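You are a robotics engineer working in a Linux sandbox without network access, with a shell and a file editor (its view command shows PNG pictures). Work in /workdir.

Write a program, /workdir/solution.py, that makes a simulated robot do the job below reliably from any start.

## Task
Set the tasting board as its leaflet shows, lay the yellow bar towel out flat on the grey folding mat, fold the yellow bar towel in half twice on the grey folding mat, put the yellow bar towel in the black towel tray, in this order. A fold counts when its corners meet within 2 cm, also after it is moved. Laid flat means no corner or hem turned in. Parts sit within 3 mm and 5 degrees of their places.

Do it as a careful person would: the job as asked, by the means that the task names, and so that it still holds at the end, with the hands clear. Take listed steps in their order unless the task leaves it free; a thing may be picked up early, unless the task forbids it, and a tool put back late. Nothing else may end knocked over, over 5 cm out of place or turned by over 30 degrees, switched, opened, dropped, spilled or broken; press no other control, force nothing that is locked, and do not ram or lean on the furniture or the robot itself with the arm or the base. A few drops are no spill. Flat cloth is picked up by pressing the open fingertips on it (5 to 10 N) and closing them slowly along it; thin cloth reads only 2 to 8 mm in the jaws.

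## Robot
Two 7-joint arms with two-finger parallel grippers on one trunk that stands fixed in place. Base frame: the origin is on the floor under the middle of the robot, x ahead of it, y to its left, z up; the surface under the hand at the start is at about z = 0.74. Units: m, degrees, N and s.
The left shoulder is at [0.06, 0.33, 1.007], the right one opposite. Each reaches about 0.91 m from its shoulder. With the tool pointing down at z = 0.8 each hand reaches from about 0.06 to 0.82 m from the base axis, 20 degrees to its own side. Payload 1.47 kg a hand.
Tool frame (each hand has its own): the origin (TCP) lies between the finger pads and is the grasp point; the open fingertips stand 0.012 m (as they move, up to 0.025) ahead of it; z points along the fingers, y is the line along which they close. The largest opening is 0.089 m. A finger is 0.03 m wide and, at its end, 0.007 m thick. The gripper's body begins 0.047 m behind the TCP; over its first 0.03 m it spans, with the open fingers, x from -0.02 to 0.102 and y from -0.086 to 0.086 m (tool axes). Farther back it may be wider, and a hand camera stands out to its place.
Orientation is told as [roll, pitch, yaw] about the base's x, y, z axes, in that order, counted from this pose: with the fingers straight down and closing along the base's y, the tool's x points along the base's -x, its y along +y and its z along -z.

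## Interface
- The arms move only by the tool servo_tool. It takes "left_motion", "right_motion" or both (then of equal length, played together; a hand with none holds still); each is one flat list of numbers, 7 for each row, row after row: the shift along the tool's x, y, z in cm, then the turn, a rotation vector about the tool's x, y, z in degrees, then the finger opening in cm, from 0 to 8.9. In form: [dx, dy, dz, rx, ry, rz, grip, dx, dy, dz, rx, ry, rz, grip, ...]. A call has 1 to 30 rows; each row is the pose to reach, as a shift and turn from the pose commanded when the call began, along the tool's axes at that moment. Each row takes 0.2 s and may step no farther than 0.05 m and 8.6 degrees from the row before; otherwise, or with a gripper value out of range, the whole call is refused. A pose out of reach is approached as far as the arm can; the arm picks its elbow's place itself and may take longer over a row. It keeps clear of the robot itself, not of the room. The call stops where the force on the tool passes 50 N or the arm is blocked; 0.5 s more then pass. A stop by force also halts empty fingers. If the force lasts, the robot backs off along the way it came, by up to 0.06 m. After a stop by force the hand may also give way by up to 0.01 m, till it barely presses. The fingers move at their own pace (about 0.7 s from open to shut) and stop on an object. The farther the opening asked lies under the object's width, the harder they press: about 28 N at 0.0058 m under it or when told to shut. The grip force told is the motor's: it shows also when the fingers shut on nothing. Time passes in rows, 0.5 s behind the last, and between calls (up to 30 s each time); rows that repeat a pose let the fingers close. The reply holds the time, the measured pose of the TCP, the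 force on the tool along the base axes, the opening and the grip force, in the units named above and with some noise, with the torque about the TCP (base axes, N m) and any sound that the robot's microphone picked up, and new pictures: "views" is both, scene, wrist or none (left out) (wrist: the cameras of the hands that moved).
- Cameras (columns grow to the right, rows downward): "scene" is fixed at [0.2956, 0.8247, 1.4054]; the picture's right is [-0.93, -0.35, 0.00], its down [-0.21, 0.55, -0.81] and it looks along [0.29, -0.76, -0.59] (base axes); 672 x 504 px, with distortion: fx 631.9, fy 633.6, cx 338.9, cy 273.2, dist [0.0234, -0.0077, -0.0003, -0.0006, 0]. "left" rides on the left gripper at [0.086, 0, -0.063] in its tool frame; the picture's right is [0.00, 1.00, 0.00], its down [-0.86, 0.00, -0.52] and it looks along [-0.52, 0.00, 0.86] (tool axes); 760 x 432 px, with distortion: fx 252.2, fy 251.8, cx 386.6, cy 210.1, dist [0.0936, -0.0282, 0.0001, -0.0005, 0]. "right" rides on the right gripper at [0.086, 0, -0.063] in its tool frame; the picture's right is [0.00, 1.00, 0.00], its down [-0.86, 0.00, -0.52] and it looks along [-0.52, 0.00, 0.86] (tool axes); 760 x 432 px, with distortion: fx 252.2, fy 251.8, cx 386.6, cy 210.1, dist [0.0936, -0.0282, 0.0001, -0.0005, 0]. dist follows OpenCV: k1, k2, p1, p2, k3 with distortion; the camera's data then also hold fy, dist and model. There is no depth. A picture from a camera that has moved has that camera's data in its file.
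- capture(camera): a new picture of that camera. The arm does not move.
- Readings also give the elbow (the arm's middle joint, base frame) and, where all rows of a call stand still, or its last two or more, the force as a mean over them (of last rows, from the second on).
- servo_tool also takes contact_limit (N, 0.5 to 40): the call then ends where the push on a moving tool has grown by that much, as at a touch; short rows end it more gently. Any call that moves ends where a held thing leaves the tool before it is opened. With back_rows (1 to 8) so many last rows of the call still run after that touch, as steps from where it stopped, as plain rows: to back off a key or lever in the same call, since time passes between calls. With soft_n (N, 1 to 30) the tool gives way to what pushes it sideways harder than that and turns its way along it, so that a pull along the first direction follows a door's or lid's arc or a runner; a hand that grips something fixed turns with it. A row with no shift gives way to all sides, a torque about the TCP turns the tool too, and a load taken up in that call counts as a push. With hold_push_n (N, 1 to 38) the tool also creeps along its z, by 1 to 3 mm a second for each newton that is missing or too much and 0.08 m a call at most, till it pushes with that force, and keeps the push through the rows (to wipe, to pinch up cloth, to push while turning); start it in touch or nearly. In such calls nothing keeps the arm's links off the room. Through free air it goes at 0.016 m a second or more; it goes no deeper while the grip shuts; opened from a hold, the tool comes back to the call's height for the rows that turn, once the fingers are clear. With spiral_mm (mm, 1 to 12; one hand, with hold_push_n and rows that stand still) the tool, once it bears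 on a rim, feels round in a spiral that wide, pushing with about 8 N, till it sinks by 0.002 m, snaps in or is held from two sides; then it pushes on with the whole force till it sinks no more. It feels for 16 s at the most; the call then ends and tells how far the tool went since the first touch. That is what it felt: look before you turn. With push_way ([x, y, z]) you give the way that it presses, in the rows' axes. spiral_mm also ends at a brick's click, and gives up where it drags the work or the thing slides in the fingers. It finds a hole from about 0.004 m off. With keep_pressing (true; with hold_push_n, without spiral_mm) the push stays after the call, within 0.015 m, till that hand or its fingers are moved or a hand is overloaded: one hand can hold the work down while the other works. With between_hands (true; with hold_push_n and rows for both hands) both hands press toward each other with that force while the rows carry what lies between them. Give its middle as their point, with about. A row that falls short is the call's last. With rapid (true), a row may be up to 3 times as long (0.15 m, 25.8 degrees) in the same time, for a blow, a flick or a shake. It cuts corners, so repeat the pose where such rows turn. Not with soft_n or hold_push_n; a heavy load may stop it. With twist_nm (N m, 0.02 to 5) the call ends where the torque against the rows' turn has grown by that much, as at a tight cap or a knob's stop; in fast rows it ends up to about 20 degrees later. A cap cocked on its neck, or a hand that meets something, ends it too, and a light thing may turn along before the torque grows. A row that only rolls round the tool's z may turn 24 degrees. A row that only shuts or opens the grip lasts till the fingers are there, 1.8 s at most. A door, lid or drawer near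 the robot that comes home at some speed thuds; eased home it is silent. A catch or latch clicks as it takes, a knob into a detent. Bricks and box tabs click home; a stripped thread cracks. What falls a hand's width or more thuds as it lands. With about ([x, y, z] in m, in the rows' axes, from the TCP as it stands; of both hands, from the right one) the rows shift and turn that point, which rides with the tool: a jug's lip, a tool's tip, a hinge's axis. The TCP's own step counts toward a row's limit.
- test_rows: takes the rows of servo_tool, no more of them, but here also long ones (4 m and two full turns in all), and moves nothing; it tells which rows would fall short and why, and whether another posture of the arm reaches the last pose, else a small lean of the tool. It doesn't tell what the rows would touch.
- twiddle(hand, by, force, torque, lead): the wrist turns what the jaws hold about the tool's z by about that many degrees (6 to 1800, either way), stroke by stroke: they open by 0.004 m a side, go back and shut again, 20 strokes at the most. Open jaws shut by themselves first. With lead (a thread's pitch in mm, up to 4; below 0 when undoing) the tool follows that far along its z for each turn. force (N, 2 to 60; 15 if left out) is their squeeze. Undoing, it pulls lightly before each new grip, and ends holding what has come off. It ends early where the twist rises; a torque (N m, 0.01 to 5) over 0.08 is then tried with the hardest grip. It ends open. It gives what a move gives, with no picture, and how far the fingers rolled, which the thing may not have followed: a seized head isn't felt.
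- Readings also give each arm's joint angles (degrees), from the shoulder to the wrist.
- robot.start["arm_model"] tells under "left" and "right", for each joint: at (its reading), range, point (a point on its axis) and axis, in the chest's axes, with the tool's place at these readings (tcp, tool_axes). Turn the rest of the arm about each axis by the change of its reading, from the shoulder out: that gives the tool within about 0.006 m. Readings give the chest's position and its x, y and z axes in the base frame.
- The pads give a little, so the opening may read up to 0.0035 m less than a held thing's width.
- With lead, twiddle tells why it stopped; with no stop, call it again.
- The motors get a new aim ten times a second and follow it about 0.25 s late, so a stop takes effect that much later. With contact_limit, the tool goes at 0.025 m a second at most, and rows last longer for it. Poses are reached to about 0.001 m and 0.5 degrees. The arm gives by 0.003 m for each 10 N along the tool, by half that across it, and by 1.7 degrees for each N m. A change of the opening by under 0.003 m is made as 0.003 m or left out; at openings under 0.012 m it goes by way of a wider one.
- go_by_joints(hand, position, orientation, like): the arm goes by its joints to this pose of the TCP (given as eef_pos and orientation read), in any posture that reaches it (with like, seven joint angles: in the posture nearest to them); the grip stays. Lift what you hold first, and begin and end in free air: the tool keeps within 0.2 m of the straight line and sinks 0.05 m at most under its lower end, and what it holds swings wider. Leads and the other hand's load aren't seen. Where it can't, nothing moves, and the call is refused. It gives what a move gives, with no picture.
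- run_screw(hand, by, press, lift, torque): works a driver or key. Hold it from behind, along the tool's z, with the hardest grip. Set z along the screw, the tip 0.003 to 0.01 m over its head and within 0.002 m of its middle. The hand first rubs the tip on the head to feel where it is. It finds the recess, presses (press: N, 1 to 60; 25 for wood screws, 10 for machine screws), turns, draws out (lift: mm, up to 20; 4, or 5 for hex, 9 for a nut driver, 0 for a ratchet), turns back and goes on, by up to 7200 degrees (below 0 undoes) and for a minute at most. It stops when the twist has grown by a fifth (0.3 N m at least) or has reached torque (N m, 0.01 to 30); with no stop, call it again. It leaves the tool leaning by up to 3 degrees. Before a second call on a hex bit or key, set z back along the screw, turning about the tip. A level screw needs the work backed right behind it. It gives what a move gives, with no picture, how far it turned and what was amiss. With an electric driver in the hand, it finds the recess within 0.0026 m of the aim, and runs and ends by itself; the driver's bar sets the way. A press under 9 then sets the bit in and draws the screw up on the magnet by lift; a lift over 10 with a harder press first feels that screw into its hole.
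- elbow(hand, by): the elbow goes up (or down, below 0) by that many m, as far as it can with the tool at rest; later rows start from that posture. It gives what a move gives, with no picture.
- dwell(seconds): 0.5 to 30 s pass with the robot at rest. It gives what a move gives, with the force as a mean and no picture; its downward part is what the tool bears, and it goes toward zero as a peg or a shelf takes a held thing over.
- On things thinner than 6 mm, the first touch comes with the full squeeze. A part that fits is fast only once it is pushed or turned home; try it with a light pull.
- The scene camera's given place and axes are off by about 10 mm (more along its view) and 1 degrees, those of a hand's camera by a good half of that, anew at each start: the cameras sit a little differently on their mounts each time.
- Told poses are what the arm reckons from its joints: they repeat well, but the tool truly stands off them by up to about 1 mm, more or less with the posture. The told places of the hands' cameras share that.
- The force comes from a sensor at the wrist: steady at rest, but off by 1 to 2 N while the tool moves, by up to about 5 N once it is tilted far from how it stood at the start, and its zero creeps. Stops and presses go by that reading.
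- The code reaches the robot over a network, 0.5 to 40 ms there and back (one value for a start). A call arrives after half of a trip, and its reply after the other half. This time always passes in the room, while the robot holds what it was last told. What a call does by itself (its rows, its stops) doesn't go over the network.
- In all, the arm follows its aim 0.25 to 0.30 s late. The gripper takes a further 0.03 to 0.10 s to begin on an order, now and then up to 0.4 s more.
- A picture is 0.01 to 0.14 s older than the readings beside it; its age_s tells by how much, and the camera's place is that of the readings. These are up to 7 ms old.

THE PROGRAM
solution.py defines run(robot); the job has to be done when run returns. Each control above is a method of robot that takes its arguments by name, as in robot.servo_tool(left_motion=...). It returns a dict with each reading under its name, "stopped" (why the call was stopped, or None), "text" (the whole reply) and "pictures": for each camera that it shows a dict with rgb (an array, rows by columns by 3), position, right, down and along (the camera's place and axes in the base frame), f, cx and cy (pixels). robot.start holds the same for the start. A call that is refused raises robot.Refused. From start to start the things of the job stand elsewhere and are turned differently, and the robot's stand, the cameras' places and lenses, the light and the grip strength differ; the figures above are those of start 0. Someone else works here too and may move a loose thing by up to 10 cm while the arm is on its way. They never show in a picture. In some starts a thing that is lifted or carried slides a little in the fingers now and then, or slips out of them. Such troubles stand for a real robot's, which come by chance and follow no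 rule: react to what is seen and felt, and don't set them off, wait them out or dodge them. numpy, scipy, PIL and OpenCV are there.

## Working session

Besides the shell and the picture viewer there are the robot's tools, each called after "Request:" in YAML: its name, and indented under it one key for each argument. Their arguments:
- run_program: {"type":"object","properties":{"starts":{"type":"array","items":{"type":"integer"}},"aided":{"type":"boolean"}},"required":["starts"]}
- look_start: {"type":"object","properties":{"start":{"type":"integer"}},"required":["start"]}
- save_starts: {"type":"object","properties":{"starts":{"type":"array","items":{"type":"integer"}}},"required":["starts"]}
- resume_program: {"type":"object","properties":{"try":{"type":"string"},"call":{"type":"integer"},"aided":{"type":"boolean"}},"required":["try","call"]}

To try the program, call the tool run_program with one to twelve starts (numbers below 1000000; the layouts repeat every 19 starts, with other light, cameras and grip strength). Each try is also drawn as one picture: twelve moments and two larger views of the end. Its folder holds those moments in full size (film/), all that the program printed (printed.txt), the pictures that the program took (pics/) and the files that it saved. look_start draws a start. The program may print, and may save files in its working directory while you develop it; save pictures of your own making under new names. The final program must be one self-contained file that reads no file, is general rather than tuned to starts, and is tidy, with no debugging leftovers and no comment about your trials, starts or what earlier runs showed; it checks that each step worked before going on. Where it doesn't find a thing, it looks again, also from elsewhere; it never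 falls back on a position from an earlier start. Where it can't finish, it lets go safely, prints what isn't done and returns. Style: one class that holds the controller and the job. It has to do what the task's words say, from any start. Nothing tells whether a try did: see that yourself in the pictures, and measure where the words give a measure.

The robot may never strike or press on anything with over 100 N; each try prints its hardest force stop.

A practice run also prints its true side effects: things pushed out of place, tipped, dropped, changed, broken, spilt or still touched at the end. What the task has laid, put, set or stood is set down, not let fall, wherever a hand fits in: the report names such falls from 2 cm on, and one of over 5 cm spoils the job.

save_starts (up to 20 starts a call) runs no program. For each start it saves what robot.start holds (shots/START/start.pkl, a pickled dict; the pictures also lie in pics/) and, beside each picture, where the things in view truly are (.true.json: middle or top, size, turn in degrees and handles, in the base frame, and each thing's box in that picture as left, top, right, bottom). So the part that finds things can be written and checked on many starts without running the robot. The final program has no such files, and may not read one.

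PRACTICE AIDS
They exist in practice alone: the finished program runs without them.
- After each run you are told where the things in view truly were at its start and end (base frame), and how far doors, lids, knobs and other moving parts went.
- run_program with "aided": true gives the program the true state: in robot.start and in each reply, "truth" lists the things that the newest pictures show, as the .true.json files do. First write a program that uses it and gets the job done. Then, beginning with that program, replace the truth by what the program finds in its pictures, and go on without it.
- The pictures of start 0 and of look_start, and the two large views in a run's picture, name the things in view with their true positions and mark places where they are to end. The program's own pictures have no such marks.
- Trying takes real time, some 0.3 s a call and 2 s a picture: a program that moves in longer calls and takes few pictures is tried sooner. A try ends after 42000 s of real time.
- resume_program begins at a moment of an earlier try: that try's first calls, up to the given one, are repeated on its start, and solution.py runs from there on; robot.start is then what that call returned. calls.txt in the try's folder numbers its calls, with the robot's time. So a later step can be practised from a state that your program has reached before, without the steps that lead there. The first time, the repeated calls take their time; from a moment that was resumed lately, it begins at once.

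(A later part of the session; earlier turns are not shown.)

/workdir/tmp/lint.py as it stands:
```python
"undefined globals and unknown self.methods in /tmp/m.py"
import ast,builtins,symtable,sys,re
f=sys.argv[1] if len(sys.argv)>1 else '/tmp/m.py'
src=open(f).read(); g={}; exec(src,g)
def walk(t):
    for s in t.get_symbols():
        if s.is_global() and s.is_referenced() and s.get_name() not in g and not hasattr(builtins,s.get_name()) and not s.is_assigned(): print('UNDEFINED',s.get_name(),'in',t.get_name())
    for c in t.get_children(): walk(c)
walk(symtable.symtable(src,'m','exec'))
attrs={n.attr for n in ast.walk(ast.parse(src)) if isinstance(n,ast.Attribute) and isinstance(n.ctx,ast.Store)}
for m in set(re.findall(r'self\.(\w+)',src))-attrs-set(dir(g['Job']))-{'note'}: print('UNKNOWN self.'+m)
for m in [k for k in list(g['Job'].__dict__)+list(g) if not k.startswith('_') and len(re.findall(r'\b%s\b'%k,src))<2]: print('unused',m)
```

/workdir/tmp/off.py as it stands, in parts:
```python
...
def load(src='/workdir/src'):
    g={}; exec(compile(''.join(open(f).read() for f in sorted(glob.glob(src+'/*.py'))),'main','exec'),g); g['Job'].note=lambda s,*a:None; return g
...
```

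View /workdir/tmp/a.png

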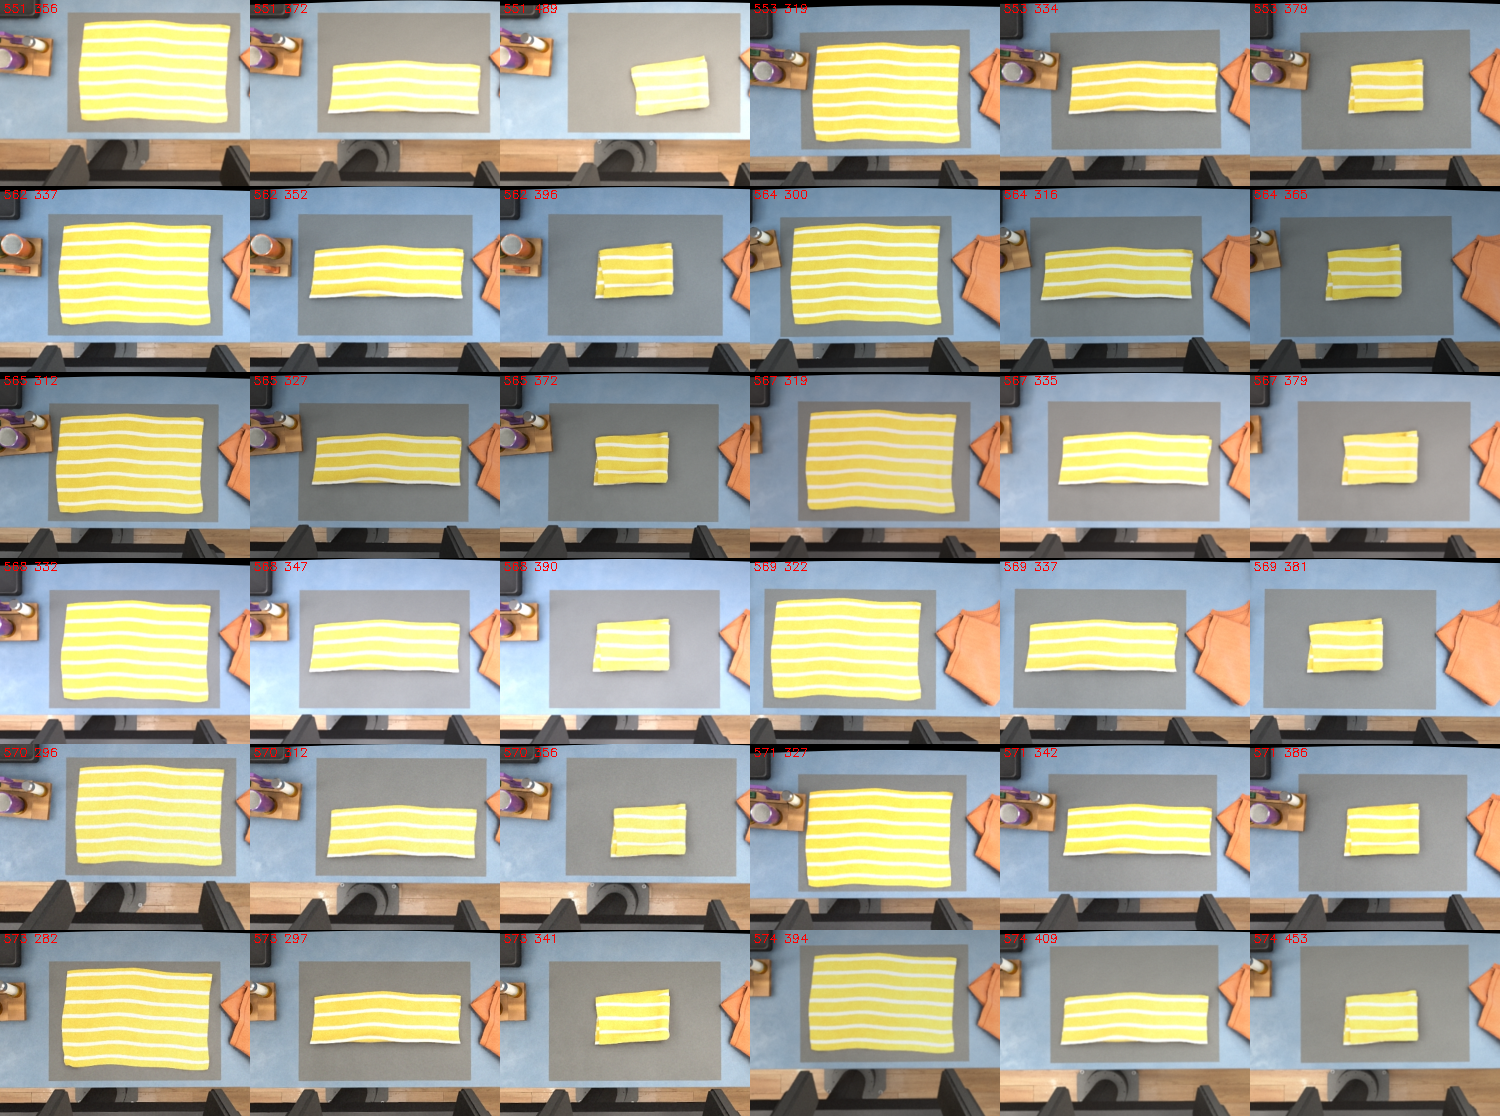

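View /workdir/runs/188_start551/film.png

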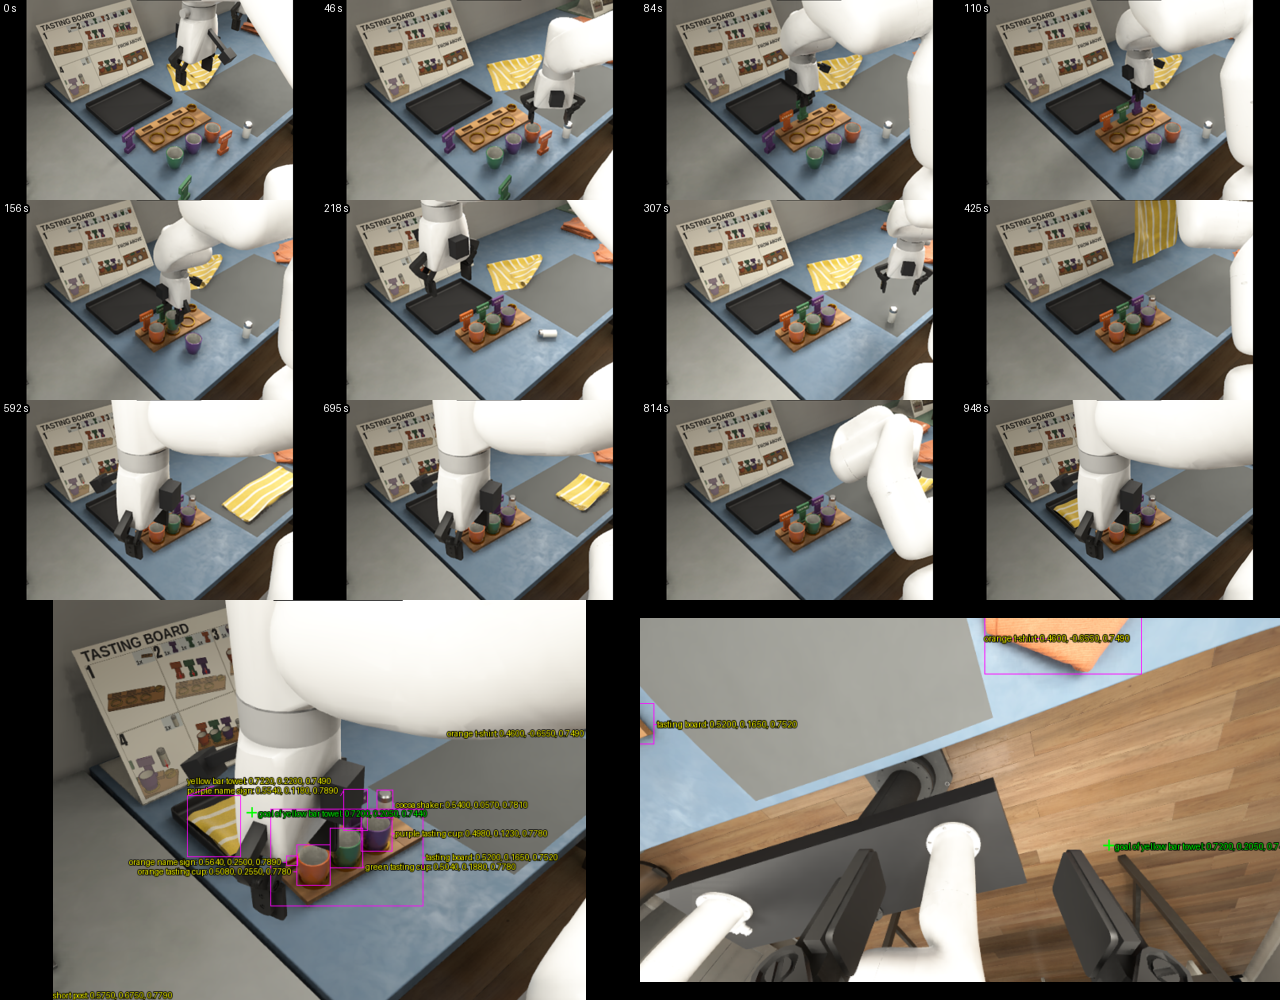

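```bash
cd /workdir && cat src/70_fold.py
```

```text
    # ------------------------------------------------------------------ folding and stowing

    def fold_lengthwise(self, chart):
        """Lift the towel's long middle line at both ends, and draw the hanging halves down together."""
        def station(hand, back, up):
            xy = FOLD_X + 0.01 + back, self.towel_place()[1] + SIDE[hand] * gap / 2
            return aim(xy, 0.766 + up, 90 * SIDE[hand])

        def holds():
            return {hand: (middles[hand] - 0.022 * side * unit(way), way - 90 + 90 * side)
                    for hand, side in SIDE.items()}

        corners = self.quad(chart)
        ends = {LEFT: corners[:2], RIGHT: corners[2:]}
        middles = {hand: (one['tip'] + other['tip']) / 2 for hand, (one, other) in ends.items()}
        way = heading(middles[LEFT] - middles[RIGHT])
        self.hover(holds(), OPEN)
        for hand in HANDS:
            close = self.see_close(hand)
            middles[hand] = np.mean([self.end(close, corner, BREADTH / 2) for corner in ends[hand]], 0)
        self.note('middles', middles)
        if self.gather(holds(), 0.05, 6) < 0.0016:
            self.release(dict.fromkeys(HANDS))
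            raise RuntimeError('the middle of the towel is missed')
        gap = norm(self.told[LEFT][:2] - self.told[RIGHT][:2])
        lifts = {hand: [self.shifted(hand, up=0.12), station(hand, 0.22, 0.146)] for hand in HANDS}
        self.sweep(lifts, pace=0.02, rest=3)
        slope = (0.21, 0.136), (0.11, 0.09), (0.025, 0.03), (0, 0.005)
        self.sweep({hand: [station(hand, *knot) for knot in slope] for hand in HANDS}, pace=0.02, rest=1)
        self.release(dict.fromkeys(HANDS), 0.03)

    def squared(self, chart, corner, reach=None):
        """A corner of the folded towel, made exact from its edges; reach is how much fold gives its heading.

        The hem's innermost point counts, since a part that rests on something seems to stand out.
        """
        fold = self.edge(chart, beside(corner, 0.05, 0, 0)[:2], corner['short'])
        turn = 0
        if reach:
            farther = self.edge(chart, beside(corner, reach, 0, 0)[:2], corner['short'])
            turn = wrap(heading(farther - fold) - corner['long'])
        long = corner['long'] + turn
        short = long + 90 * np.sign(wrap(corner['short'] - corner['long']))
        hem = [self.edge(chart, beside(corner, 0, across, 0)[:2], long) for across in (0.03, 0.06, 0.09)]
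        return {'tip': fold + max((hem - fold) @ unit(long)) * unit(long), 'long': long, 'short': short}

    def pinch_fold(self, corner):
        """Pinch the fold near a corner with the left hand. Returns the corner as it was found.

        One fingertip pins the cloth, and the other sweeps the fold up to it.
        """
        def fingers(width, up):
            return tipped(beside(corner, 0.017, 0.022 - width / 2, 0.0075 + up), yaw, -30 * unit(corner['long']), width)

        span = 0.034
        easy = easy_yaw(LEFT, corner['tip'])
        yaw = easy + wrap(corner['long'] + 180 - easy)
        for _ in range(3):
            if not self.travel({**REST, LEFT: fingers(span, 0.08)}, grip=span):
                raise RuntimeError('a hand does not reach the towel')
            corner = self.squared(self.see_close(LEFT, 0.004), corner)
            self.go(LEFT, fingers(span, 0.025))
            self.feel(LEFT, fingers(span, -0.02), 2)
            up = self.told[LEFT][2] - fingers(span, 0)[2]
            widths = span, span, *np.linspace(span, 0.013, 5), 0, 0, 0
            self.play({LEFT: [(fingers(width, up), width) for width in widths]}, hold_push_n=6)
            self.go(LEFT, self.shifted(LEFT, up=0.008), rest=1)
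            self.note('lifter', up * 1000, self.width(LEFT) * 1000)
            if self.width(LEFT) > 0.0013:
                return corner
            self.play({LEFT: [(fingers(width, up), width) for width in widths[:1:-1]]})
            self.go(LEFT, self.shifted(LEFT, up=0.06), pace=0.02)
        raise RuntimeError('the fold of the towel is missed')

    def clasp(self, corner):
        """Comb the hems that hang beside the left hand together, and take them with the right one, if it can."""
        def fingers(depth, up):
            return clasping(beside(corner, 0.025, 0.06, up) + depth * inward, inward, vec(0, 0, 1), 35)

        inward = vec(*unit(corner['long'] + wrap(corner['short'] - corner['long']) / 3), 0)
        self.travel({RIGHT: fingers(-0.04, 0.165)}, grip=0.06)
        self.reading = self.robot.elbow(hand=RIGHT, by=0.3)
        for depth in (0.013, 0.022):
            self.go(RIGHT, fingers(-0.04, 0.125), rest=2)
            self.go(RIGHT, fingers(depth + 0.003, 0.125), pace=0.012, rest=2)
            widths = 0.05, 0.04, 0.035, 0.03, 0.026, 0.023, 0.02, 0.02
            comb = np.linspace((depth + 0.003, 0.125), (depth, 0.095), len(widths))
            self.play({RIGHT: [(fingers(*point), width) for point, width in zip(comb, widths)]})
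            self.work_fingers({RIGHT: None}, (0.02, 0.013, 0, 0, 0))
            self.note('clasp', self.width(RIGHT) * 1000)
            if self.width(RIGHT) > 0.002:
                return True
            self.go(RIGHT, grip=0.06, rest=3)
        self.travel({RIGHT: fingers(-0.06, 0.165)}, clear=0)
        return False

    def take_end(self, corner):
        """Raise an end of the halved towel by its fold, and pass it to the right hand. Returns its open corner."""
        corner = self.pinch_fold(corner)
        back, pinched = unit(corner['long']), self.shifted(LEFT)
        way = [tipped(beside(corner, *point), pinched[3], -lean * back)
               for *point, lean in ((0.04, 0.045, 0.06, 30), (0.055, 0.06, 0.155, 40))]
        if not self.sweep({LEFT: way}, pace=0.012, rest=2):
            raise RuntimeError('the towel has slipped out')
        if not self.clasp(corner):
            self.go(LEFT, way[0], pinched, pace=0.012)
            self.release({LEFT: corner['short'] + 180}, 0.034)
            raise RuntimeError('the hems of the towel are missed')
        self.work_fingers({LEFT: None}, (0, 0.013, 0.025, 0.03))
        self.go(LEFT, self.shifted(LEFT, 0.02 * back, 0.025), self.shifted(LEFT, 0.09 * back, 0.1), pace=0.02)
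        self.travel({LEFT: REST[LEFT]})
        return opposite(corner)

    def overhang(self):
        """How far the hanging hems reach into the right hand's fingers, as the left hand sees it from the side."""
        def hem(*places):
            points = [[(sin * depth - cos * aside, 0, tip_length(0) - cos * depth - sin * aside) for depth in depths]
                      for aside in np.linspace(*places, 8)]
            tint = yellowness(*cv2.split(self.sample(view['image'], self.project(view, carry(tool, points))))).max(0)
            return depths[np.argmin(tint > 0.6 * tint[0])]

        self.travel({LEFT: aim(self.told[RIGHT][:2] + (-0.02, 0.21), 0.93, 180, (20, -62))})
        view, tool = self.look(LEFT), self.tool(RIGHT)
        (cos, sin), depths = unit(SLANT), np.arange(-0.012, 0.04, 0.0005)
        hems = hem(0.036, 0.052), hem(-0.03, -0.014)
        self.note('overhang', vec(*hems) * 1000)
        return np.mean(hems) if min(hems) > -0.008 else OVERHANG

    def lay_end(self, corner):
        """Draw the hanging hems down till their open corner lies on the given one, and stroke them over flat.

        The hand is twisted, since the stiff folded edge takes up more cloth in the bend. It passes on the
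        open side, so that a curled corner unrolls as it meets the lower half.
        """
        slope = ((0.19, 0.065, 0.18, -15, 22), (0.13, 0.065, 0.13, -15, 22),
                 (0.086, 0.058, 0.08, 7.5, 17), (0.041, 0.046, 0.048, 25, 10))
        self.sweep({RIGHT: [hanging(corner, *knot) for knot in slope]}, pace=0.015, rest=2)
        down = hanging(corner, 0.035, 0.057, 0.02, 30, 7)
        if not self.sweep({RIGHT: [down]}, pace=0.008, rest=2):
            raise RuntimeError('the towel has slipped out')
        out, way = vec(*-unit(corner['long']), 0), matrix(down)[:3, 1]
        way *= np.sign(way @ out)
        stroke = (0, 0), (0.013, 0.01), (0.02, 0.02), (0.02, 0.03), (0.02, 0.04), (0.02, 0.05)
        self.play({RIGHT: [(down + (*out * shift - way * width / 2, 0, 0, 0), width) for width, shift in stroke]})
        self.go(RIGHT, self.shifted(RIGHT, 0.02 * out[:2], 0.08), pace=0.015)
        self.go(RIGHT, self.shifted(RIGHT, up=0.1))
        self.untangle(RIGHT, -180)

    def pat(self, corner):
        """Press the layers of a corner together with the shut left fingers."""
        spot = {LEFT: (corner['tip'] + 0.02 * unit(diagonal(corner)), 135)}
        self.clear_way(LEFT)
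        self.hover(spot, 0)
        self.touch_down(spot, 0)
        self.work_fingers({LEFT: None}, np.zeros(6), hold_push_n=5)
        self.go(LEFT, self.shifted(LEFT, up=0.08), pace=0.02)

    def fold_across(self, chart):
        """Take the right end of the halved towel, draw the left one clear of the board, and lay them together."""
        _, goal, _, corner = self.quad(chart)
        corner = self.take_end(self.squared(chart, corner, 0.3))
        draw = max(goal['tip'][1] - min(self.board_end() - 0.14, self.mat[1, 3] + 0.08), 0.03)
        way = [hanging(corner, along, BREADTH / 4, up, swing)
               for along, up, swing in ((0.05, 0.12, 30), (0.02, 0.16, 15), (0.155 - draw, 0.19, 15))]
        if not self.sweep({RIGHT: way}, pace=0.015, rest=2):
            raise RuntimeError('the towel has slipped out')
        near = goal['tip'] - draw * unit(corner['long'])
        self.travel({LEFT: aim(near + (-0.1, 0), 0.93, 180, (25, 0))}, grip=OPEN)
        close = self.see_close(LEFT, 0.008)
        goal = {**goal, 'tip': self.tip(close, near, diagonal(goal), 0.07)}
        hem = [self.edge(close, beside(goal, 0, across, 0)[:2], goal['long']) for across in (0.02, 0.11)]
        short = heading(hem[1] - hem[0])
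        self.note('goal', goal['tip'] * 1000, short)
        back = 0.002 + 0.8 * (self.overhang() - OVERHANG)
        goal = {'tip': beside(goal, back, 0.002, 0)[:2], 'long': corner['long'] + 180, 'short': short}
        self.travel({LEFT: REST[LEFT]})
        self.lay_end(goal)
        self.pat(goal)

    def take_hems(self, hem, way):
        """Pin the folded towel with one left fingertip, and sweep its four hems up to it with the other.

        The hand is rolled so that the sweeping fingertip stays on the table while the other presses on the cloth.
        It rises a little before it shuts, since the pinned cloth would wedge the fingers apart.
        """
        def fingers(width, up):
            width = max(width, 0.005)
            thick = np.interp(width, (0.005, 0.013, 0.03), (0.004, 0.0045, 0.0038))
            roll = np.degrees(np.arcsin(thick / (width + 0.007)))
            ahead, down = width / 2 * unit(roll)
            point = vec(*hem + (ahead - NIP) * unit(way), TABLE + thick + up - down)
            return tipped(point, way + 90, stretching(LEFT, hem) - roll * unit(way), width)

        span = NIP + 0.01
        if not self.travel({**REST, LEFT: fingers(span, 0.08)}, grip=span):
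            raise RuntimeError('a hand does not reach the towel')
        hem = self.edge(self.see_close(LEFT, 0.008), hem, way + 180)
        self.go(LEFT, fingers(span, 0.025))
        self.feel(LEFT, fingers(span, -0.02), 2)
        up = self.told[LEFT][2] - fingers(span, 0)[2]
        widths = span, span, *np.linspace(span, 0.013, 10), 0.013
        self.play({LEFT: [(fingers(width, up), width) for width in widths]}, hold_push_n=10)
        for up in (0.007, 0.011, 0.015):
            self.play({LEFT: [(fingers(width, up), width) for width in (0.013, 0.013, 0.013, 0, 0, 0)]})
            self.note('nip', self.width(LEFT) * 1000)
            wedged = self.width(LEFT) > 0.0095
            if wedged or self.width(LEFT) < 0.0078:
                break
        self.go(LEFT, self.shifted(LEFT, 0.01 * unit(way), 0.03 - up), pace=0.006, rest=1)
        self.note('hems', hem * 1000, way, up * 1000, self.width(LEFT) * 1000)
        if wedged or self.width(LEFT) < 0.003:
            self.set_hems(way, 0.02)
            self.slide(LEFT, hem - 0.08 * unit(way), -0.025 * unit(way), 4)
            raise RuntimeError('the layers of the towel are not caught cleanly')

    def set_hems(self, way, up):
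        """Open the left hand at a height, and stroke the held hems over forward with its rear fingertip."""
        def fingers(width):
            lean = np.interp(width, (0.013, 0.05), (-5, 20))
            point = vec(*rear + width / 2 * unit(way), TABLE + up + width / 2 * unit(lean)[1])
            return tipped(point, self.told[LEFT][3], stretching(LEFT, rear) + lean * unit(way), width)

        tool = matrix(self.told[LEFT])
        rear = (tool[:3, 3] + tool[:3, 2] * tip_length(0))[:2]
        self.go(LEFT, fingers(0), pace=0.01)
        self.play({LEFT: [(fingers(width), width) for width in (0, *np.linspace(0.013, 0.05, 5), 0.05)]})
        self.go(LEFT, self.shifted(LEFT, 0.03 * unit(way)), pace=0.008)
        self.go(LEFT, self.shifted(LEFT, up=0.06), pace=0.02)

    def tow(self, way, knots):
        """Draw the folded towel by its hems through (x, y, height) knots. Returns its heading then.

        It stays flat, since its halves would slide apart if they hung. The hand turns as the towel trails it,
        and leans so that the hems do not flop back.
        """
        tool = matrix(self.told[LEFT])
        knots = np.array([tool[:3, 3] + tool[:3, 2] * tip_length(0) - (0, 0, TABLE), *knots])
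        marks = np.r_[0, np.cumsum(norm(np.diff(knots, axis=0), axis=1))]
        tail, poses = knots[0, :2] - TRAIL * unit(way), []
        for mark in np.linspace(0, marks[-1], int(marks[-1] / 0.005) + 2)[1:]:
            *xy, up = (np.interp(mark, marks, values) for values in knots.T)
            way += wrap(heading(xy - tail) - way)
            tail = xy - TRAIL * unit(way)
            lean = stretching(LEFT, xy + 0.06 * unit(way)) - 16 * unit(way)
            poses.append(tipped(vec(*xy, TABLE + up), way + 90, lean))
        self.sweep({LEFT: poses}, pace=0.012, rest=2)
        self.note('towed', way, self.width(LEFT) * 1000)
        return way

    def stow(self, chart):
        """Draw the folded towel round behind the board and over the rim into the tray. False if it comes undone.

        The hems are laid over the far rim and drawn back, so that it combs them out flat.
        """
        way = 90
        for tries in itertools.count():
            middle, size, turn = cv2.minAreaRect(chart['rim'].astype(np.float32))
            self.note('in tray', 'size', np.sort(size) * 1000, chart['area'] * 1e4)
            self.find_tray()
            inside = max(clearance(self.tray, TRAY_HALF, place) for place in chart['rim']) < -0.005
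            draped = not inside and self.tray[1, 3] - middle[1] < 0.04
            if min(size) > BREADTH / 2 + 0.033 or not -0.027 < LENGTH / 2 - max(size) < (0.04 if draped else 0.017):
                return False
            if inside:
                return True
            if tries == 7:
                raise RuntimeError('the towel is not in the tray')
            way += wrap(turn + 90 * (size[1] > size[0]) - way, 180)
            hem = middle + max(size) / 2 * unit(way)
            try:
                if draped:
                    self.slide(LEFT, vec(*middle), self.tray[:2, 3] - middle, 4)
                else:
                    self.take_hems(hem, way)
                    way = self.tow(way, self.course(hem - NIP * unit(way)))
                    self.set_hems(way, 0.042)
                    middle = self.told[LEFT][:2] - 0.06 * unit(way)
            except RuntimeError as error:
                self.note('mishap', error)
                self.let_go()
            chart = self.see_towel(vec(*middle), 0.012)

    def course(self, start):
        """The (x, y, height) knots that lead the hand from a place round the board's end and along the tray."""
        along = unit(90 + wrap(heading(self.tray[:2, 1]) - 90, 180))
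        lane = [(*self.tray[:2, 3] + (0.005, 0) + mark * along, up) for mark, up in (
            (-0.25, 0.03), (-0.19, 0.06), (-0.1, 0.06), (-0.02, 0.045), (0.133, 0.042))]
        ahead = [knot for knot in lane[:-1] if knot[1] > start[1] + 0.03] + lane[-1:]
        if start[0] < lane[0][0] - 0.08:
            ahead.insert(0, (lane[0][0] - 0.07, min(start[1] + 0.03, self.board_end() - 0.12), 0.02))
        return ahead

    # ------------------------------------------------------------------ the job

    def fold(self, step, chart, before, after):
        """Fold the towel from one size to another. Returns its chart then, or None if it has to be laid out anew.

        Halves that do not meet make the outline wider by half as much.
        """
        for _ in range(3):
            try:
                step(chart)
            except RuntimeError as error:
                self.note('mishap', error)
                self.let_go()
            chart = self.see_towel(vec(FOLD_X + 0.07, self.towel_place()[1]), 0.01 if after[1] < LENGTH else 0.006)
            misfit = self.misfit(chart, *after)
            self.note('FOLD', misfit * 1000)
            halved = np.r_[np.tile(np.less(after, before), 2), True]
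            if misfit.min() > -0.013 and (misfit < np.where(halved, 0.012, 0.021)).all():
                return chart
            if abs(self.misfit(chart, *before)).max() > 0.03:
                break
        return None

    def put_towel_away(self):
        """Lay the towel out, fold it twice and stow it; from the beginning again if a fold does not hold."""
        sizes = (BREADTH, LENGTH), (BREADTH / 2, LENGTH), (BREADTH / 2, LENGTH / 2)
        for _ in range(3):
            self.undone = STEPS[1:]
            chart = self.lay_out()
            self.undone = STEPS[2:]
            chart = self.fold(self.fold_lengthwise, chart, *sizes[:2])
            chart = chart and self.fold(self.fold_across, chart, *sizes[1:])
            if chart:
                self.undone = STEPS[3:]
                if self.stow(chart):
                    return
        self.undone = STEPS[2:]
        raise RuntimeError('the corners of the towel do not meet')

    def run(self):
        try:
            self.travel({RIGHT: REST[RIGHT]})
            self.set_board()
            self.undone = STEPS[1:]
            self.make_room()
            self.find_tray()
            self.calibrate_right()
            self.put_towel_away()
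            self.undone = STEPS[:1]
            self.set_board()    # Checks the board again, and puts back what has left its place.
            self.travel(REST)
        except (RuntimeError, self.robot.Refused) as error:
            print(f'Not done: {", ".join(self.undone)} ({error}).')
            with contextlib.suppress(RuntimeError, self.robot.Refused):
                self.let_go()
```

```bash
cd /workdir && ls runs/188_start551/pics | grep png | tail -45 | tr '\n' ' '; sed -n '345,480p' runs/188_start551/calls.txt | cut -c1-150
```

```text
247_left.png 249_left.png 251_right.png 253_right.png 257_right.png 259_right.png 261_right.png 263_right.png 272_right.png 275_right.png 278_left.png 286_right.png 307_right.png 310_right.png 317_left.png 333_right.png 335_right.png 354_right.png 356_right.png 359_left.png 360_right.png 372_right.png 374_left.png 392_left.png 394_left.png 413_right.png 416_left.png 418_left.png 437_right.png 440_left.png 442_left.png 461_right.png 464_left.png 466_left.png 489_right.png 493_left.png 495_left.png 512_left.png 514_left.png 522_left.png 524_left.png 526_left.png 528_left.png 530_left.png 532_left.png 345 643.9 s capture
346 648.0 s servo_tool
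347 648.0 s capture
348 654.6 s servo_tool
349 660.4 s servo_tool
350 662.7 s servo_tool
351 664.5 s servo_tool
352 666.8 s servo_tool
353 668.6 s servo_tool
354 671.1 s servo_tool
355 673.1 s go_by_joints
356 676.5 s servo_tool
357 677.9 s go_by_joints
358 682.8 s servo_tool
359 684.4 s servo_tool
360 686.4 s servo_tool
361 688.1 s servo_tool
362 690.3 s servo_tool
363 695.4 s servo_tool
364 695.5 s capture
365 699.1 s servo_tool
366 700.6 s go_by_joints
367 700.6 s capture
368 705.0 s servo_tool
369 705.0 s capture
370 706.7 s servo_tool
371 709.0 s servo_tool
372 712.6 s servo_tool
373 714.4 s servo_tool
374 716.8 s servo_tool
375 718.3 s servo_tool
376 720.2 s servo_tool
377 722.2 s servo_tool
378 724.1 s servo_tool
379 725.1 s servo_tool
380 729.8 s servo_tool
381 731.4 s servo_tool
382 733.5 s servo_tool
383 735.4 s servo_tool
384 737.6 s servo_tool
385 743.1 s servo_tool
386 745.7 s servo_tool
387 745.7 s capture
388 749.4 s servo_tool
389 751.0 s go_by_joints
390 751.0 s capture
391 755.4 s servo_tool
392 755.4 s capture
393 757.1 s servo_tool
394 759.4 s servo_tool
395 763.0 s servo_tool
396 765.3 s servo_tool
397 767.7 s servo_tool
398 769.2 s servo_tool
399 771.2 s servo_tool
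400 773.1 s servo_tool
401 775.1 s servo_tool
402 776.0 s servo_tool
403 780.8 s servo_tool
404 782.3 s servo_tool
405 784.3 s servo_tool
406 786.2 s servo_tool
407 788.4 s servo_tool
408 794.2 s servo_tool
409 796.6 s servo_tool
410 796.6 s capture
411 800.3 s servo_tool
412 802.1 s go_by_joints
413 802.2 s capture
414 806.6 s servo_tool
415 806.6 s capture
416 808.3 s servo_tool
417 810.5 s servo_tool
418 814.2 s servo_tool
419 816.5 s servo_tool
420 818.9 s servo_tool
421 820.4 s servo_tool
422 822.5 s servo_tool
423 824.4 s servo_tool
424 826.4 s servo_tool
425 827.3 s servo_tool
426 832.0 s servo_tool
427 833.6 s servo_tool
428 835.6 s servo_tool
429 837.5 s servo_tool
430 839.7 s servo_tool
431 840.7 s servo_tool
432 843.7 s servo_tool
433 846.8 s go_by_joints
434 850.8 s servo_tool
435 852.7 s go_by_joints
436 855.1 s servo_tool
437 855.1 s capture
438 858.8 s servo_tool
439 860.1 s go_by_joints
440 860.2 s capture
441 864.8 s servo_tool
442 864.8 s capture
443 866.5 s servo_tool
444 868.7 s servo_tool
445 871.8 s servo_tool
446 873.6 s servo_tool
447 875.3 s servo_tool
448 877.5 s servo_tool
449 884.0 s servo_tool
450 890.6 s servo_tool
451 893.5 s servo_tool
452 895.1 s servo_tool
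453 897.0 s servo_tool
454 899.0 s servo_tool
455 900.9 s servo_tool
456 903.7 s servo_tool
457 905.3 s go_by_joints
458 905.4 s capture
459 907.4 s servo_tool
460 907.5 s capture
461 908.6 s servo_tool
462 913.0 s servo_tool
463 914.5 s servo_tool
464 916.3 s servo_tool
465 919.3 s servo_tool
466 921.4 s servo_tool
467 925.8 s servo_tool
468 925.8 s capture
469 927.7 s servo_tool
470 927.7 s capture
471 931.9 s servo_tool
472 931.9 s capture
473 935.8 s servo_tool
474 935.8 s capture
475 938.6 s servo_tool
476 938.6 s capture
477 942.6 s servo_tool
478 942.6 s capture
479 947.7 s servo_tool
```

```bash
cd /workdir && cat > tmp/lv.py <<'E'
import sys,glob,json,cv2,os,numpy as np
def lev(f,area,cell):
    c=json.load(open(f[:-3]+'json')); c=c.get('camera',c); im=cv2.imread(f)
    xs,ys=(np.arange(a,b,cell)[::-1] for a,b in area); P=np.stack(np.broadcast_arrays(xs[:,None],ys[None],.748),-1)-c['position']
    s=P@np.array([c['right'],c['down'],c['along']]).T; x,y=s[...,0]/s[...,2],s[...,1]/s[...,2]; r=np.minimum(x*x+y*y,3); g=1+c['dist'][0]*r+c['dist'][1]*r*r
    return cv2.remap(im,np.float32(c.get('f',c.get('fx'))*x*g+c['cx']),np.float32(c['fy']*y*g+c['cy']),cv2.INTER_CUBIC)
r=sys.argv[1]; T=[]
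for a in sys.argv[2:]:
    n,x,y=a.split(','); x,y=float(x),float(y)
    f=glob.glob(r+'/pics/%s_*.png'%n)[0]
    im=lev(f,((x-.12,x+.12),(y-.16,y+.16)),.0008)[:300,:400]; im=np.ascontiguousarray(im); cv2.putText(im,n,(3,12),0,.5,(0,0,255),1); T.append(im)
while len(T)%4: T.append(T[0]*0)
cv2.imwrite('tmp/a.png',np.vstack([np.hstack(T[i:i+4]) for i in range(0,len(T),4)]))
E
python tmp/lv.py runs/188_start551 413,.42,-.28 418,.42,-.25 437,.42,-.28 442,.42,-.25 461,.42,-.28 466,.42,-.25 489,.42,-.28 495,.42,-.25 512,.72,.21 514,.72,.21
```

```text
(no output)
```

View /workdir/tmp/a.png

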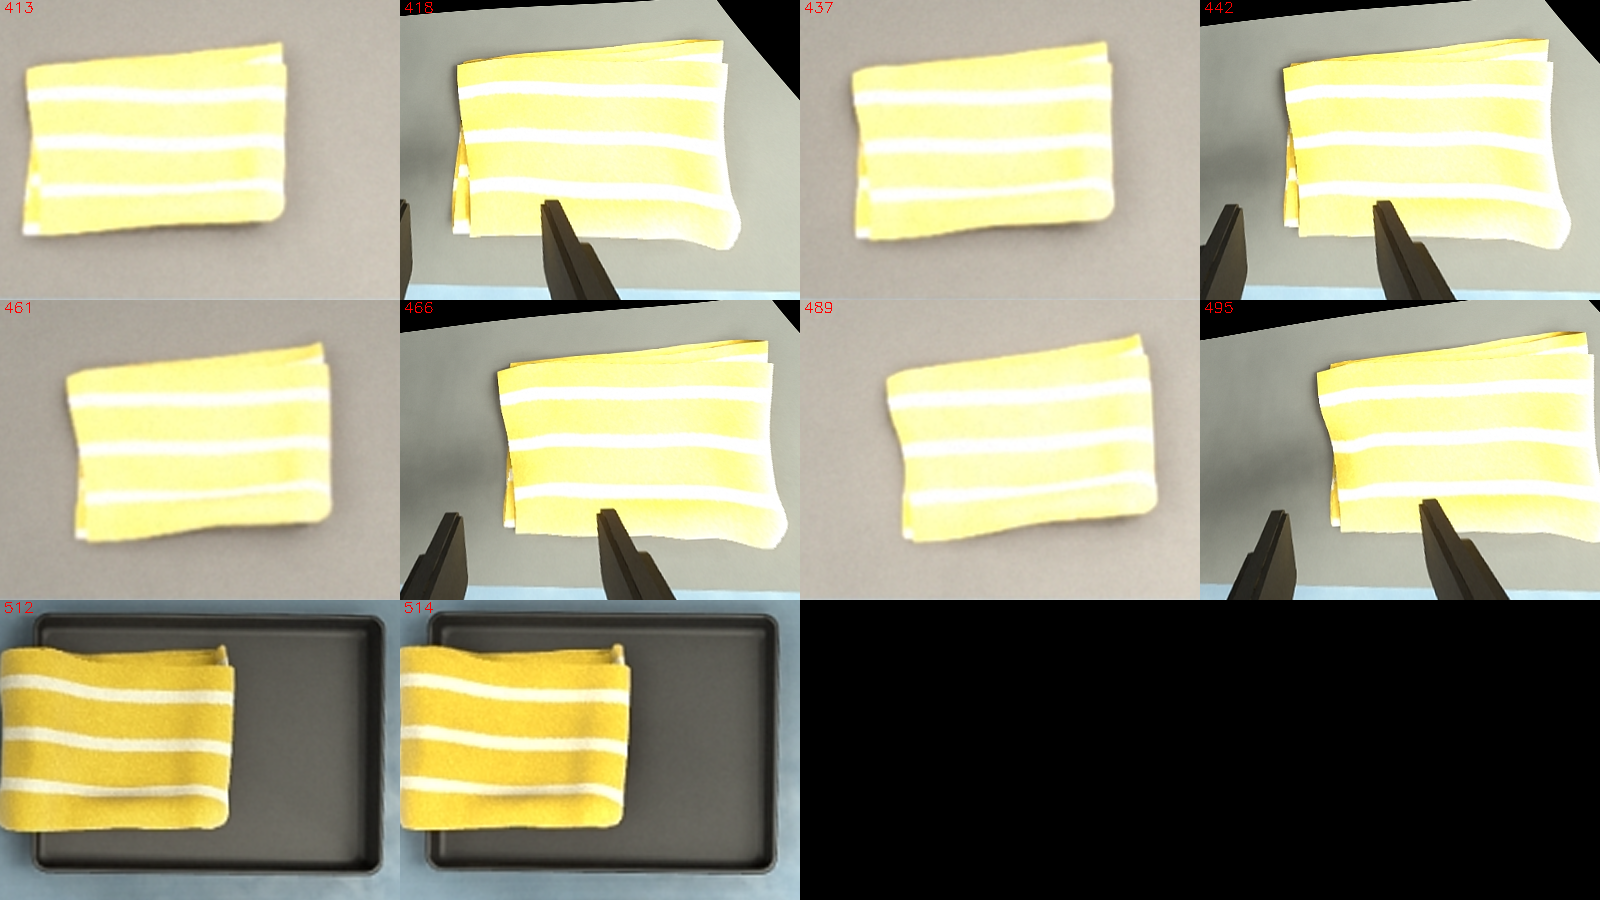

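```bash
cd /workdir && cat tmp/x.sh; cat tmp/mk.sh; ls tmp | tr '\n' ' '; cat tmp/dev*.py 2>/dev/null | head -120
```

```text
# x.sh < trial text : makes solution.py
cd /workdir; { printf "import sys; sys.path.insert(0,'/workdir/dev')\nimport dbg  # %s\nTEXT=r'''\n" "$(cat src/*.py dev/x.py | md5sum | cut -c1-8)"; cat; printf "'''\ndef run(robot): dbg.trial(robot,TEXT)\n"; } > solution.py
# stub that runs src/ with recording; the checksum tells versions apart
cd /workdir; cat src/*.py > /tmp/m.py; python tmp/lint.py || exit 1
printf "import sys; sys.path.insert(0,'/workdir/dev')\nimport dbg  # %s\ndef run(robot): dbg.launch(robot)\n" "$(md5sum < /tmp/m.py | cut -c1-8)" > solution.py
60_old.py 70_straddle.py G.pkl a.png after.py args b.png b.py bad.json bad6.json bl.py bl.sh board_share.py c1.py c2.py c3.py c4.py calls.py ch.py cl.py cs.py d15.pkl ds.py e.py e1.py e2.py e3.py e4.py e5.py ed.py edge.py ev.sh final.py final_v1.py final_v2.py final_v3.py g1.py g2.py g3.py g4.py g5.py hs.py j.py j1.py jt.py l.sh last.sh lay.py ld.py leaf.py lev.py lev2.py lg.sh lint.py lv.py m.sh m0.png m1.png m2.png meas.py mk.sh mont.py mv.py nips.py o.png o1.py o2.py off.py pics.py reg.png reg.py reg.txt reg2.py reg3.py reg3_0.json reg3_1.json rp.py scene_tray.py sh.sh show.py sk.py sl.sh ss.py st.py st2.py st3.py stages.py surveys.json sv.py t1.py t10.py t11.py t12.py t2.py t3.py t4.py t5.py t6.py t7.py t8.py t9.py tab.py tag.py tl.sh tops.py tr.py trail.py ts.sh v.sh v1.py x.sh zc.py 
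```

```bash
cd /workdir && for d in runs/187_* runs/188_*; do echo "$d $(ls $d/pics | grep png | tail -22 | sed 's/_left.png/L/;s/_right.png/R/' | tr '\n' ' ')"; done; grep -h " nip \| hems " runs/1[6-8]*/log.txt | awk '{$1="";$2="";print}' | tail -70 | tr '\n' ';'
```

```text
runs/187_start551 191L 193L 196L 198L 200L 203L 207L 209L 211L 213L 216L 218L 220L 222L 226L 228L 230L 232L 235L 237L 239L 241L 
runs/187_start552 291L 310R 312R 334R 336R 338L 339R 351R 354L 373L 375L 395R 399L 401L 417L 419L 427L 429L 432L 434L 436L 438L 
runs/187_start554 255L 273R 275R 295R 297R 300L 301R 313R 316L 335L 337L 358R 362L 364L 380L 382L 391L 393L 395L 397L 399L 401L 
runs/187_start555 367R 388R 390R 400R 402R 404L 405R 418R 421L 440L 442L 462R 466L 468L 483L 485L 493L 495L 498L 501L 503L 505L 
runs/187_start556 289R 310R 312R 328R 330R 332L 333R 345R 348L 367L 369L 388R 392L 395L 410L 412L 420L 422L 424L 428L 430L 432L 
runs/187_start557 275L 291R 293R 313R 315R 317L 318R 331R 333L 351L 353L 373R 377L 379L 395L 398L 407L 409L 411L 414L 416L 418L 
runs/187_start558 247L 262R 264R 286R 289R 291L 292R 304R 308L 326L 328L 353R 356L 359L 376L 379L 387L 389L 392L 394L 397L 399L 
runs/187_start559 284L 299R 301R 322R 324R 327L 328R 340R 343L 362L 364L 384R 389L 391L 407L 409L 417L 419L 422L 424L 426L 428L 
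runs/187_start560 400L 415R 418R 438R 440R 442L 443R 455R 458L 476L 478L 497R 500L 502L 519L 521L 530L 532L 534L 537L 539L 541L 
runs/187_start561 279R 300R 302R 312R 314R 316L 317R 329R 333L 352L 354L 374R 377L 379L 396L 399L 407L 411L 413L 416L 418L 420L 
runs/187_start563 407R 422R 424R 434R 436R 438L 439R 451R 454L 472L 474L 494R 497L 500L 514L 517L 526L 528L 530L 532L 535L 537L 
runs/187_start566 289L 306R 308R 330R 332R 335L 336R 348R 351L 370L 372L 391R 395L 398L 413L 415L 423L 425L 427L 430L 432L 435L 
runs/188_start551 392L 394L 413R 416L 418L 437R 440L 442L 461R 464L 466L 489R 493L 495L 512L 514L 522L 524L 526L 528L 530L 532L 
runs/188_start553 286R 305R 307R 317R 319R 321L 322R 334R 337L 356L 358L 379R 383L 385L 402L 404L 413L 415L 417L 419L 421L 423L 
runs/188_start562 304R 323R 325R 335R 337R 339L 340R 352R 355L 374L 376L 396R 400L 402L 418L 420L 428L 430L 433L 435L 437L 439L 
runs/188_start564 255L 275R 277R 298R 300R 303L 304R 316R 319L 338L 340L 365R 368L 370L 388L 391L 400L 402L 404L 406L 409L 411L 
runs/188_start565 279R 298R 300R 310R 312R 314L 315R 327R 331L 349L 351L 372R 376L 378L 393L 395L 404L 406L 408L 410L 412L 414L 
runs/188_start567 285R 305R 307R 317R 319R 321L 322R 335R 338L 357L 359L 379R 384L 386L 402L 404L 412L 414L 416L 419L 421L 423L 
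runs/188_start568 298R 318R 320R 329R 332R 334L 335R 347R 350L 369L 371L 390R 394L 396L 413L 416L 424L 426L 428L 430L 432L 434L 
runs/188_start569 287R 308R 310R 319R 322R 324L 325R 337R 340L 360L 362L 381R 385L 387L 403L 406L 414L 417L 420L 423L 425L 427L 
runs/188_start570 257L 273R 275R 294R 296R 298L 299R 312R 316L 334L 336L 356R 359L 361L 380L 383L 392L 395L 397L 401L 403L 405L 
runs/188_start571 292R 313R 315R 325R 327R 329L 330R 342R 346L 364L 366L 386R 390L 392L 408L 410L 418L 420L 423L 425L 427L 429L 
runs/188_start573 248L 264R 266R 279R 282R 284L 285R 297R 300L 318L 320L 341R 345L 348L 364L 366L 374L 376L 379L 381L 383L 385L 
runs/188_start574 361R 380R 382R 392R 394R 396L 397R 409R 412L 430L 432L 453R 457L 459L 474L 477L 485L 487L 489L 493L 495L 497L 
  7.7;  [ 429. -109.] 90.0 11.0 7.7;  7.2;  [427.185 -95.012] 90.881 7.0 6.8;  8.0;  7.6;  [426.85 -81.006] 92.862 11.0 7.6;  8.0;  8.0;  7.6;  [428.864 -95.005] 92.827 15.0 7.6;  8.2;  7.5;  [428. -74.999] 93.013 11.0 7.5;  7.6;  [ 428.904 -120.963] 92.322 7.0 7.6;  7.2;  [ 426.2 -146.992] 92.083 7.0 6.0;  8.0;  7.7;  [ 426.062 -100.998] 91.79 11.0 7.7;  8.1;  7.2;  [424.722 -72.986] 91.061 11.0 7.2;  10.8;  4.0;  [ 428.055 -103.33 ] 92.386 11.0 4.0;  nip [ 479 -163 787] al [ 2 4 5 -11] lat [-6 2 1 3] z [60 58 39 32] max 32 w 6.0 54.9 F [ 0.1 0.3 -0.4] tray [0, 0];  10.4;  [ 427.711 -103.359] 92.49 7.0 10.0;  8.4;  8.0;  8.4;  [ 422.389 -118.562] 95.641 15.0 8.4;  8.4;  8.0;  7.1;  [ 428.822 -138.981] 91.273 15.0 7.1;  8.1;  7.5;  [ 429.596 -103.009] 91.287 11.0 7.5;  7.9;  8.4;  7.2;  [ 426.936 -101.001] 91.219 15.0 7.2;  7.2;  [427.903 -89.003] 91.848 7.0 4.7;  8.1;  8.4;  7.5;  [427.89 -87.001] 90.63 15.0 7.5;  7.9;  7.9;  7.2;  [425.277 -67.344] 92.261 15.0 7.2;  6.5;  [ 425.974 -107. ] 91.507 7.0 6.5;  8.0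;  8.0;  8.0;  [430.329 -38.995] 90.818 15.0 8.0;  8.0;  7.2;  [428. -95.] 90.603 11.0 7.2;  6.9;  [423.768 -91.004] 91.023 7.0 6.4;  7.6;  [427.242 -83.027] 92.07 7.0 7.6;  7.1;  [424.912 -89.003] 92.517 7.0 7.1;
```

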